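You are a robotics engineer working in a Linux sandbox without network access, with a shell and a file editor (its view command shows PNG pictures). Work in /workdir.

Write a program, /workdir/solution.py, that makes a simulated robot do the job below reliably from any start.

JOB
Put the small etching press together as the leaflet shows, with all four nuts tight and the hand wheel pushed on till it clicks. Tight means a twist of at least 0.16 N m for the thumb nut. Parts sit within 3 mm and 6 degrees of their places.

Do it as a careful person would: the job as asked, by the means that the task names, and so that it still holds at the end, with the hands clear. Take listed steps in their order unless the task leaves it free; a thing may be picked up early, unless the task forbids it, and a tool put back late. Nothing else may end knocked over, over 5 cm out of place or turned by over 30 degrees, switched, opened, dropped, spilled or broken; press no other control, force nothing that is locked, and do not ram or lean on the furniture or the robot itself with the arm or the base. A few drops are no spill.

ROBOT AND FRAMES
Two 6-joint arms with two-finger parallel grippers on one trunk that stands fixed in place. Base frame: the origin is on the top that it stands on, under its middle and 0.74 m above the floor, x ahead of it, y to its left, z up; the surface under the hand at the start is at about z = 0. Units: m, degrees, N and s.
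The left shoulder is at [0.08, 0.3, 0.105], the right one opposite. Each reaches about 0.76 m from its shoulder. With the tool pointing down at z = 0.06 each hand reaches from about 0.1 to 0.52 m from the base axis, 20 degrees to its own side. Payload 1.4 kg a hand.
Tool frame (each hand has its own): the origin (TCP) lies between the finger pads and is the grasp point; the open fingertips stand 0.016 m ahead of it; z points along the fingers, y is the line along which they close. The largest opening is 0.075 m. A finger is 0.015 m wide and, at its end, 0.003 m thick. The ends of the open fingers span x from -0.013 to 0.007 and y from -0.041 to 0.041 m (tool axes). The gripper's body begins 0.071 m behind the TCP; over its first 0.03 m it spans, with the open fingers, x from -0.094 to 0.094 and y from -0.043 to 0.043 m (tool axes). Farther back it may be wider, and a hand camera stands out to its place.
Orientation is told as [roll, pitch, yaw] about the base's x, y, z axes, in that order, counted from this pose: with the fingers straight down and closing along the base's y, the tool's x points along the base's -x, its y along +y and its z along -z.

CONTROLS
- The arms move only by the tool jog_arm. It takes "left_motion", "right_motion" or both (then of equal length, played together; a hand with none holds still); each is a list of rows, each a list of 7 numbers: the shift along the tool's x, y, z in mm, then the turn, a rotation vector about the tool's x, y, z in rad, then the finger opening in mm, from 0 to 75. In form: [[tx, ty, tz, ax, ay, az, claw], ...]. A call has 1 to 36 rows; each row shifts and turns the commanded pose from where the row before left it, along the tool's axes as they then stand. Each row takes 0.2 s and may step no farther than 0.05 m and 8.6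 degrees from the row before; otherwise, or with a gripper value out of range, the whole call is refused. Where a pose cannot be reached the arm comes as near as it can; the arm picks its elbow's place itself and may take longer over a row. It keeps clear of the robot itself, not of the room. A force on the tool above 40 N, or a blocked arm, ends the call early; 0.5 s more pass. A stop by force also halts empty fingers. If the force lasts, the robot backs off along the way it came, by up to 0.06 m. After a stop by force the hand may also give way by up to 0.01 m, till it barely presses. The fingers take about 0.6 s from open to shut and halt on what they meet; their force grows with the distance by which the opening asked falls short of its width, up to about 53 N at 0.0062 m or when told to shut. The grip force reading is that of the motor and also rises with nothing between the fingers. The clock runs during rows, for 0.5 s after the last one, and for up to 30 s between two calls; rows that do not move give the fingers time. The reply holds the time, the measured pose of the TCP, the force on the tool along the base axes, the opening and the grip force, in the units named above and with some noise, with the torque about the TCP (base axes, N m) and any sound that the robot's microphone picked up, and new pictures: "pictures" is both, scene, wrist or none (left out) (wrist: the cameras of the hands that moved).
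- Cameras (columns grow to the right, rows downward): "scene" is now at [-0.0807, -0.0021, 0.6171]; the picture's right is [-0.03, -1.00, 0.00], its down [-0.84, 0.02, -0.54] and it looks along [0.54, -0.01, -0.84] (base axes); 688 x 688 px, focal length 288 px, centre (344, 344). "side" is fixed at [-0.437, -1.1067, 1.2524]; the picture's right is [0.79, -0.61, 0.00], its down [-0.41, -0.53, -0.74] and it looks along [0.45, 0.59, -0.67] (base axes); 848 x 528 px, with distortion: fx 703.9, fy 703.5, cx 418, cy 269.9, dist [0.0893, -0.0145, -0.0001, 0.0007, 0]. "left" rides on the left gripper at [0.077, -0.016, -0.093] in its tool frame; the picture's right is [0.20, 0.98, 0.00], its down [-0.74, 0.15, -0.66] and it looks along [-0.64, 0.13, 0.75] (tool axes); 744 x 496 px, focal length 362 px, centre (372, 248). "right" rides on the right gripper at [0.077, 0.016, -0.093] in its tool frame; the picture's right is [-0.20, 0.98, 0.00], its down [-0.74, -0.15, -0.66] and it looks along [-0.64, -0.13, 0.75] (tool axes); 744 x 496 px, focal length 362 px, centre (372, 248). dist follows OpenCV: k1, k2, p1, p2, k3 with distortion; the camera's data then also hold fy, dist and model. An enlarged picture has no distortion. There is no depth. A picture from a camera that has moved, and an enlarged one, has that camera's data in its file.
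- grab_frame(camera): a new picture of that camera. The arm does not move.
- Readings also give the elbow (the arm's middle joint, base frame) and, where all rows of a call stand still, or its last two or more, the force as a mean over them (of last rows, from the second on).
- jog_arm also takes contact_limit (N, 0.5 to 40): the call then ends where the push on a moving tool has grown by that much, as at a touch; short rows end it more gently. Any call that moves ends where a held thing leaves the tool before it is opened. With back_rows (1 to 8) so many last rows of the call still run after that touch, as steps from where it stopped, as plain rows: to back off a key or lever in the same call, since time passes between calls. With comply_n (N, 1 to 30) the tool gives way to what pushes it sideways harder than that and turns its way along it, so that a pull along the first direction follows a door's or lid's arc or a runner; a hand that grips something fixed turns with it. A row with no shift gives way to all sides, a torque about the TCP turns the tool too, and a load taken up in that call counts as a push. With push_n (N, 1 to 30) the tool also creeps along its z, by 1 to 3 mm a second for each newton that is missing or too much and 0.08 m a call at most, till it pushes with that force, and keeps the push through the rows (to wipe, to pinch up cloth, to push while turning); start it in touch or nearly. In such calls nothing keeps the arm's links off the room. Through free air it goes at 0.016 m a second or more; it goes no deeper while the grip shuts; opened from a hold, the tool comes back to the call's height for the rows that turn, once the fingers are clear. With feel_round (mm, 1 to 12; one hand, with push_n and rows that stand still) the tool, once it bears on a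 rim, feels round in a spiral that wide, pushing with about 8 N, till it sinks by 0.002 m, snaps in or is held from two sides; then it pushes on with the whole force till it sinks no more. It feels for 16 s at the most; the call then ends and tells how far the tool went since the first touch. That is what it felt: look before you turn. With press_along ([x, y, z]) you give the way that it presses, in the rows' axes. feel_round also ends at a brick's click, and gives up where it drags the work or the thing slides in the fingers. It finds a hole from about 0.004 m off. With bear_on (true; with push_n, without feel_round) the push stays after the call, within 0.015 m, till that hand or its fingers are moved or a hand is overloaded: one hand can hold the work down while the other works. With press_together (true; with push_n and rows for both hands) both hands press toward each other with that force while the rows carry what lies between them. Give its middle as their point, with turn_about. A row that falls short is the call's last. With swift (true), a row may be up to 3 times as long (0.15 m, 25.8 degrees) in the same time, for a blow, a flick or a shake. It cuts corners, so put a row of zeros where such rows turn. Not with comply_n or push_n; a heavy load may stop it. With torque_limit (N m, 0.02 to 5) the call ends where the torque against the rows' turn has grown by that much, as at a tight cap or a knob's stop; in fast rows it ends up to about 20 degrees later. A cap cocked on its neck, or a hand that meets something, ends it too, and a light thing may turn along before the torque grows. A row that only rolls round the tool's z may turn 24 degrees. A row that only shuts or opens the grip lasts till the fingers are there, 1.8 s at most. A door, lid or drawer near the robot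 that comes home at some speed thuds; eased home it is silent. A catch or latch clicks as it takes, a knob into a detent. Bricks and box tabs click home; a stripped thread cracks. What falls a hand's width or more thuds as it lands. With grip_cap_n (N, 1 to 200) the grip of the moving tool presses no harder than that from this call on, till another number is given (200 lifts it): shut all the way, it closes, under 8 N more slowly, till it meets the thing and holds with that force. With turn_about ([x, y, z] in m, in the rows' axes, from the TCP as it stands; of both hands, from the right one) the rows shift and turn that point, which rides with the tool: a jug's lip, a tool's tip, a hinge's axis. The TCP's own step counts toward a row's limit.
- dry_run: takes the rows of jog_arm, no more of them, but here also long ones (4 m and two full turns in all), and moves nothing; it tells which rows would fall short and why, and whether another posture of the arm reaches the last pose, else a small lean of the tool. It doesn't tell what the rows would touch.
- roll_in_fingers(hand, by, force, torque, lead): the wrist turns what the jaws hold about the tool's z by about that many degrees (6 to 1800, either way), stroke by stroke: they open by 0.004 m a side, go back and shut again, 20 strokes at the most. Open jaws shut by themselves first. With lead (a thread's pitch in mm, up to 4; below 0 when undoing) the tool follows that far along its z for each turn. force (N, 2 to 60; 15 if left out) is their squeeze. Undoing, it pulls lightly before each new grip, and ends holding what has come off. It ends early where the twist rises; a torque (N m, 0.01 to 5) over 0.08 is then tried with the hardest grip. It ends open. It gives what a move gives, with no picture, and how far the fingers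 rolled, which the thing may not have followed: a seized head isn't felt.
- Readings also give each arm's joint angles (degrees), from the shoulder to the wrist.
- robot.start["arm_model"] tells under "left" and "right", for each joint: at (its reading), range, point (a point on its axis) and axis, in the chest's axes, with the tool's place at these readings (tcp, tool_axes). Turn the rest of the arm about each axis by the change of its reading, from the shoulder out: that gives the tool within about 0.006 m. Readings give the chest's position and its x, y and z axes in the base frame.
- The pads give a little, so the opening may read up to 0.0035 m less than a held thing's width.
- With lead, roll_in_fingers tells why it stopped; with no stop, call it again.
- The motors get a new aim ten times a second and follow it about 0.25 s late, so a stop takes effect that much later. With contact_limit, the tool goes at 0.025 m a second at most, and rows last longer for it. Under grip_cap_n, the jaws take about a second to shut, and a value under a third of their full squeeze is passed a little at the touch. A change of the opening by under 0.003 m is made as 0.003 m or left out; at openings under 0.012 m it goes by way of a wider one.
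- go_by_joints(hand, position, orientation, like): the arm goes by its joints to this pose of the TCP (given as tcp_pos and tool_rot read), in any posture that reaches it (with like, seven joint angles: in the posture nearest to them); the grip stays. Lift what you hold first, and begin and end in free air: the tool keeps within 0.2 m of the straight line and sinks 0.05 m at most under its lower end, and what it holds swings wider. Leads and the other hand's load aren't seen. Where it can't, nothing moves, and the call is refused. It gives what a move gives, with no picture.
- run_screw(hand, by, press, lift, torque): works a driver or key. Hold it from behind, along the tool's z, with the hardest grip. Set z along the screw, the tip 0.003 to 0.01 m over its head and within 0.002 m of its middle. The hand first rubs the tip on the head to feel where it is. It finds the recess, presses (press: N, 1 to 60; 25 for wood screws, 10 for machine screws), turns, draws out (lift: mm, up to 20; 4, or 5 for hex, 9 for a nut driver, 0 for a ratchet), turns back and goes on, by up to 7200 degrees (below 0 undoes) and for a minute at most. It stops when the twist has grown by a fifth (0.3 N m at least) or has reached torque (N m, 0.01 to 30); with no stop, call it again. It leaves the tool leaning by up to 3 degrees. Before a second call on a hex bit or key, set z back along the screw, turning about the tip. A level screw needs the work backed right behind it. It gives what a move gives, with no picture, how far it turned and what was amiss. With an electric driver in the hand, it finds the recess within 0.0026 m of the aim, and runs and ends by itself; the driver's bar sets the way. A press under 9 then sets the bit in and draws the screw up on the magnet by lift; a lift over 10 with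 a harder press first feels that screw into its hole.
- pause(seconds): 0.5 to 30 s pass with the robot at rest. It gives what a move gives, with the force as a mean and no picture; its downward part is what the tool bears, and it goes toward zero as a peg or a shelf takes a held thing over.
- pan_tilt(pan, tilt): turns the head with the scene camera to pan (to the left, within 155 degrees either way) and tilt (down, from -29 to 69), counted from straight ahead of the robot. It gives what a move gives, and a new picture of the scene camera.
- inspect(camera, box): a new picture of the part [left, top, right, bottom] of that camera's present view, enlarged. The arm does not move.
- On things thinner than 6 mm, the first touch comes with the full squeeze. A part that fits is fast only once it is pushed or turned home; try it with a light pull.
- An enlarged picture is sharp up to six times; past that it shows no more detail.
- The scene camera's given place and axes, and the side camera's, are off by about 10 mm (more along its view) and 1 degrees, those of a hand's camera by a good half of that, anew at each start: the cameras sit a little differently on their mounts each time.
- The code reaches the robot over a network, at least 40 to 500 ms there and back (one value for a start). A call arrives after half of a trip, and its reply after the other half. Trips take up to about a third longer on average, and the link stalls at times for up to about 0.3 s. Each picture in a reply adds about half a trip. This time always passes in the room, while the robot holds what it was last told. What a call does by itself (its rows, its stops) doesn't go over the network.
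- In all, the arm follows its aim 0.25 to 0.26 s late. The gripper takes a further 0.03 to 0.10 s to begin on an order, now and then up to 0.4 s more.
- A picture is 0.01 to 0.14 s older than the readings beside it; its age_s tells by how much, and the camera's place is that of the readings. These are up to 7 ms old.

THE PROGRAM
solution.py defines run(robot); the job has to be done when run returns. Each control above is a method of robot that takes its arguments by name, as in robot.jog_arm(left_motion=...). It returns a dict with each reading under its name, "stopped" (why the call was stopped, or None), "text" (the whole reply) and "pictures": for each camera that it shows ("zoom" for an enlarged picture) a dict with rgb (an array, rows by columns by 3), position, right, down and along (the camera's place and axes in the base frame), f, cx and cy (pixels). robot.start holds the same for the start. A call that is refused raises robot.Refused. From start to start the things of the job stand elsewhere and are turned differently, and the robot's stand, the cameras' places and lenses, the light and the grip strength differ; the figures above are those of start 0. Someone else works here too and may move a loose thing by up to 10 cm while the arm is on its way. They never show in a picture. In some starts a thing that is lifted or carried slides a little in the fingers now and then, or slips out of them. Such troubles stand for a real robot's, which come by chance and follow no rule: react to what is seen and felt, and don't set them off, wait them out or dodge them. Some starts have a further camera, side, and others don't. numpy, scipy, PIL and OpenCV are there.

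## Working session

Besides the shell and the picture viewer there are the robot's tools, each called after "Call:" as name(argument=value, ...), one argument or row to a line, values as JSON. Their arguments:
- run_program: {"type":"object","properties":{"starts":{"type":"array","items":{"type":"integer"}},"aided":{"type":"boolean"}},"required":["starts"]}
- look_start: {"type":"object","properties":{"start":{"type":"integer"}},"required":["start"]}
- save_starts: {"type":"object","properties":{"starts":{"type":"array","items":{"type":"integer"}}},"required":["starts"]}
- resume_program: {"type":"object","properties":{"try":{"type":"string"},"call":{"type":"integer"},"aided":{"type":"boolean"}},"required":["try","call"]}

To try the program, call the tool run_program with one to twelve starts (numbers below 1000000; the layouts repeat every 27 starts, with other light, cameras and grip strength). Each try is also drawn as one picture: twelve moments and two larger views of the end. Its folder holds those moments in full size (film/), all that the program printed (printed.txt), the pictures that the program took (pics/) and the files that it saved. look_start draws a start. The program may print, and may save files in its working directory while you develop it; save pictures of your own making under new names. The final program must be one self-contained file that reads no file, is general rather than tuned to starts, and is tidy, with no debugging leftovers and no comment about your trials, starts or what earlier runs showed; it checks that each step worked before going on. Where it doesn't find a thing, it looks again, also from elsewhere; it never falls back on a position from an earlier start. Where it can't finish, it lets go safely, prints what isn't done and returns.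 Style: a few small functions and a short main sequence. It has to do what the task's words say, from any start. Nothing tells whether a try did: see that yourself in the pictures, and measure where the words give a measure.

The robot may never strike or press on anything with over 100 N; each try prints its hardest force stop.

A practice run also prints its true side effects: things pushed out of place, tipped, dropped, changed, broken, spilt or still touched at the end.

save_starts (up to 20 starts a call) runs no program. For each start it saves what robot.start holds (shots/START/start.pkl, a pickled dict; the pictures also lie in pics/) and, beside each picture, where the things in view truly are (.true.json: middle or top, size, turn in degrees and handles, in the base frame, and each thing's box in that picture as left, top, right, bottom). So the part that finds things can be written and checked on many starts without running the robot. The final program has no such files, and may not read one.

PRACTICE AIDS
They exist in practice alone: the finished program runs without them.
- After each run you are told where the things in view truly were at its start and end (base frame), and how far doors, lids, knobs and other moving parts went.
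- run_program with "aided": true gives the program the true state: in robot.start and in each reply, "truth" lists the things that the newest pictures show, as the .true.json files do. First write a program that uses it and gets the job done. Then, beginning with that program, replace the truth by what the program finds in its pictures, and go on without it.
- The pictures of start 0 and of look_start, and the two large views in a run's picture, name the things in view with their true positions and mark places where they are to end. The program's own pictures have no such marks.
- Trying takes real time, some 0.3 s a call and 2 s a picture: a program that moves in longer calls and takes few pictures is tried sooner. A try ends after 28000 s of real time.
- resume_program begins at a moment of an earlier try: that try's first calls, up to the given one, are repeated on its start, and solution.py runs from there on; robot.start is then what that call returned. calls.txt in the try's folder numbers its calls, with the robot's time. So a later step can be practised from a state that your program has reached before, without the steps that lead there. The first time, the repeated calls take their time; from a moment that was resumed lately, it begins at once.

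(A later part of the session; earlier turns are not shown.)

```bash
cd /workdir; for s in 0 1 2 4 5 6; do echo "== $s"; grep -E "SEAT|TROUBLE" runs/026_start$s/notes.txt | cut -c1-95 | sed 's/\[(\[.*//' ; done; cat runs/026_start1/printed.txt | tail -20
```

```text
== 0
100 SEAT lower roller [-0.5 -0.5 0.4 | -0.4 -0.0 -0.0] 0.8 
116 TROUBLE the left arm was stopped (stopped in row 7 (left hand): the held thing left the too
157 SEAT bed plate [-1.2 0.4 -0.7 | 0.1 0.3 -0.2] 0.96 
212 SEAT felt [0.8 -0.4 -1.1 | -0.0 -0.2 0.4] 1.0 
254 SEAT top roller [-0.6 -0.9 -0.1 | 1.3 -0.0 0.2] 0.81 
315 SEAT bearing bar [-0.1 0.2 -0.1 | 0.7 0.4 -0.1] 0.88 
350 SEAT bearing bar [0.2 0.9 -0.4 | -0.1 -0.3 0.2] 0.91 
473 SEAT thumb nut [-0.1 -0.3 0.4 | 0.2 0.1 -0.0] 0.84 
596 SEAT thumb nut [0.4 -0.3 0.2 | 0.1 0.2 -0.0] 0.79 
719 SEAT thumb nut [0.5 -0.3 0.2 | -0.1 -0.1 0.1] 0.79 
837 SEAT thumb nut [0.0 -0.2 -0.1 | -0.0 -0.0 -0.1] 0.79 
886 TROUBLE the hand wheel is not in the fingers
920 TROUBLE the hand wheel is not in the fingers
939 TROUBLE the hand wheel is not where it was
1032 SEAT hand wheel [-0.2 1.0 -1.9 | -0.1 0.1 0.2] 0.8 
== 1
91 SEAT lower roller [-0.2 0.4 -0.3 | -0.5 -0.0 -0.3] 0.82 
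125 SEAT bed plate [-0.5 0.9 -2.1 | -0.1 -0.4 -0.1] 1.0 
161 SEAT felt [-0.5 -0.0 -1.4 | 0.1 -0.0 -0.3] 1.0 
220 SEAT top roller [-0.5 -0.9 -0.5 | 0.9 -0.0 0.2] 0.79 
259 SEAT bearing bar [0.1 0.4 -0.5 | 0.4 0.2 -0.1] 0.91 
290 SEAT bearing bar [0.4 0.7 -0.0 | 0.4 0.0 -0.1] 0.97 
417 SEAT thumb nut [0.8 -0.2 0.5 | -0.0 0.1 -0.1] 0.95 
545 SEAT thumb nut [0.6 -0.3 0.5 | -0.1 -0.1 -0.1] 0.96 
669 SEAT thumb nut [-0.0 -0.0 0.1 | 0.1 0.0 -0.0] 0.94 
794 SEAT thumb nut [-0.3 0.4 -0.5 | 0.1 -0.1 -0.1] 0.88 
886 SEAT hand wheel [-0.1 0.0 -1.7 | 0.0 0.2 0.0] 0.85 
== 2
136 TROUBLE the frame could not be brought within reach
251 TROUBLE the frame could not be brought within reach
366 TROUBLE the frame could not be brought within reach
397 TROUBLE the lower roller is not where it was
448 SEAT lower roller [-0.5 0.0 -0.1 | -0.5 0.0 -0.3] 0.88 
478 SEAT bed plate [-1.1 -0.5 -1.9 | -0.0 -0.4 0.1] 1.0 
528 SEAT felt [1.1 1.1 -0.7 | -0.0 -0.2 -0.2] 1.0 
565 SEAT top roller [-0.6 -0.3 0.6 | 0.1 0.0 0.0] 0.87 
631 SEAT bearing bar [0.3 0.1 -0.4 | -0.1 -0.1 -0.2] 0.94 
670 SEAT bearing bar [-0.3 0.4 0.4 | 0.7 0.1 -0.1] 0.85 
806 SEAT thumb nut [0.2 0.1 0.2 | -0.2 -0.1 0.1] 0.92 
946 SEAT thumb nut [-0.6 -0.1 -0.1 | 0.0 -0.2 -0.0] 0.86 
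1069 SEAT thumb nut [0.1 -0.2 0.4 | -0.1 -0.3 -0.1] 0.92 
1199 SEAT thumb nut [0.4 0.2 0.1 | -0.2 -0.2 -0.1] 0.78 
1208 TROUBLE the right arm was stopped (out of reach)
1263 TROUBLE the hand wheel is not in the fingers
1298 TROUBLE the hand wheel is not in the fingers
1332 TROUBLE the hand wheel is not in the fingers
== 4
30 TROUBLE the right arm was stopped (stopped in row 1 (right hand): the force on the tool pass
156 TROUBLE the frame could not be brought within reach
271 TROUBLE the frame could not be brought within reach
334 SEAT lower roller [-0.4 0.1 -0.7 | -0.6 -0.0 -0.2] 0.89 
366 SEAT bed plate [-1.1 -0.4 -2.1 | -0.1 -0.6 -0.3] 0.99 
408 SEAT felt [-0.3 0.2 0.0 | 0.1 -0.3 0.1] 1.0 
447 SEAT top roller [-0.4 -1.0 -0.8 | 0.6 -0.0 0.0] 0.82 
518 SEAT bearing bar [0.3 -0.0 -0.3 | 0.0 0.1 -0.2] 0.75 
557 SEAT bearing bar [0.4 0.1 0.2 | 0.3 0.1 0.5] 0.91 
678 SEAT thumb nut [-0.0 0.4 -0.7 | -0.1 -0.1 -0.0] 0.85 
816 SEAT thumb nut [-0.7 0.2 -1.0 | -0.1 -0.1 -0.1] 0.76 
950 SEAT thumb nut [0.1 -0.7 -0.7 | -0.0 -0.1 -0.1] 0.9 
955 TROUBLE the thumb nut is not where it was
1087 SEAT thumb nut [-0.2 0.8 -0.8 | -0.2 -0.3 0.1] 0.67 
1215 SEAT hand wheel [-0.8 -0.1 -1.6 | -0.2 -0.1 0.2] 0.86 
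== 5
96 SEAT lower roller [-0.2 -0.2 -0.1 | -0.3 0.0 -0.3] 0.83 
144 SEAT bed plate [-0.8 -0.5 -2.1 | -0.1 -0.5 -0.1] 1.0 
190 SEAT felt [-0.2 0.9 -0.7 | 0.2 -0.3 0.2] 1.0 
225 SEAT top roller [-0.2 -1.4 -1.4 | 0.3 -0.0 -0.2] 0.85 
262 SEAT bearing bar [0.1 0.9 -0.5 | 0.2 0.1 -0.1] 0.92 
303 SEAT bearing bar [0.7 0.5 -0.2 | 0.1 0.2 0.1] 0.89 
439 SEAT thumb nut [0.2 -0.2 0.2 | -0.2 -0.1 -0.1] 0.95 
560 SEAT thumb nut [0.6 -0.2 0.6 | 0.2 0.1 0.2] 0.95 
681 SEAT thumb nut [-0.0 -0.2 -0.1 | 0.1 0.1 -0.0] 0.92 
722 TROUBLE the thumb nut is not on its stud
739 TROUBLE no thumb nut is to be seen
755 TROUBLE no thumb nut is to be seen
771 TROUBLE no thumb nut is to be seen
== 6
140 TROUBLE the frame could not be brought within reach
255 TROUBLE the frame could not be brought within reach
370 TROUBLE the frame could not be brought within reach
431 SEAT lower roller [-0.5 0.1 -0.3 | -0.5 0.0 -0.2] 0.89 
488 SEAT bed plate [-0.2 0.8 -2.5 | -0.1 -0.6 0.1] 1.0 
623 TROUBLE the felt does not go in
778 TROUBLE the felt does not go in
920 TROUBLE the felt does not go in
1016 TROUBLE the felt does not go in
== woke: call 11 clock 18.1
== frame: call 53 clock 91.7
== p0: call 91 clock 154.1
== p1: call 125 clock 208.0
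== p2: call 161 clock 273.5
== p3: call 220 clock 374.4
== p4: call 259 clock 444.6
== p5: call 290 clock 493.0
== p6: call 417 clock 796.1
== p7: call 545 clock 1117.9
== p8: call 669 clock 1440.2
== p9: call 794 clock 1777.9
== p10: call 886 clock 1966.5
```

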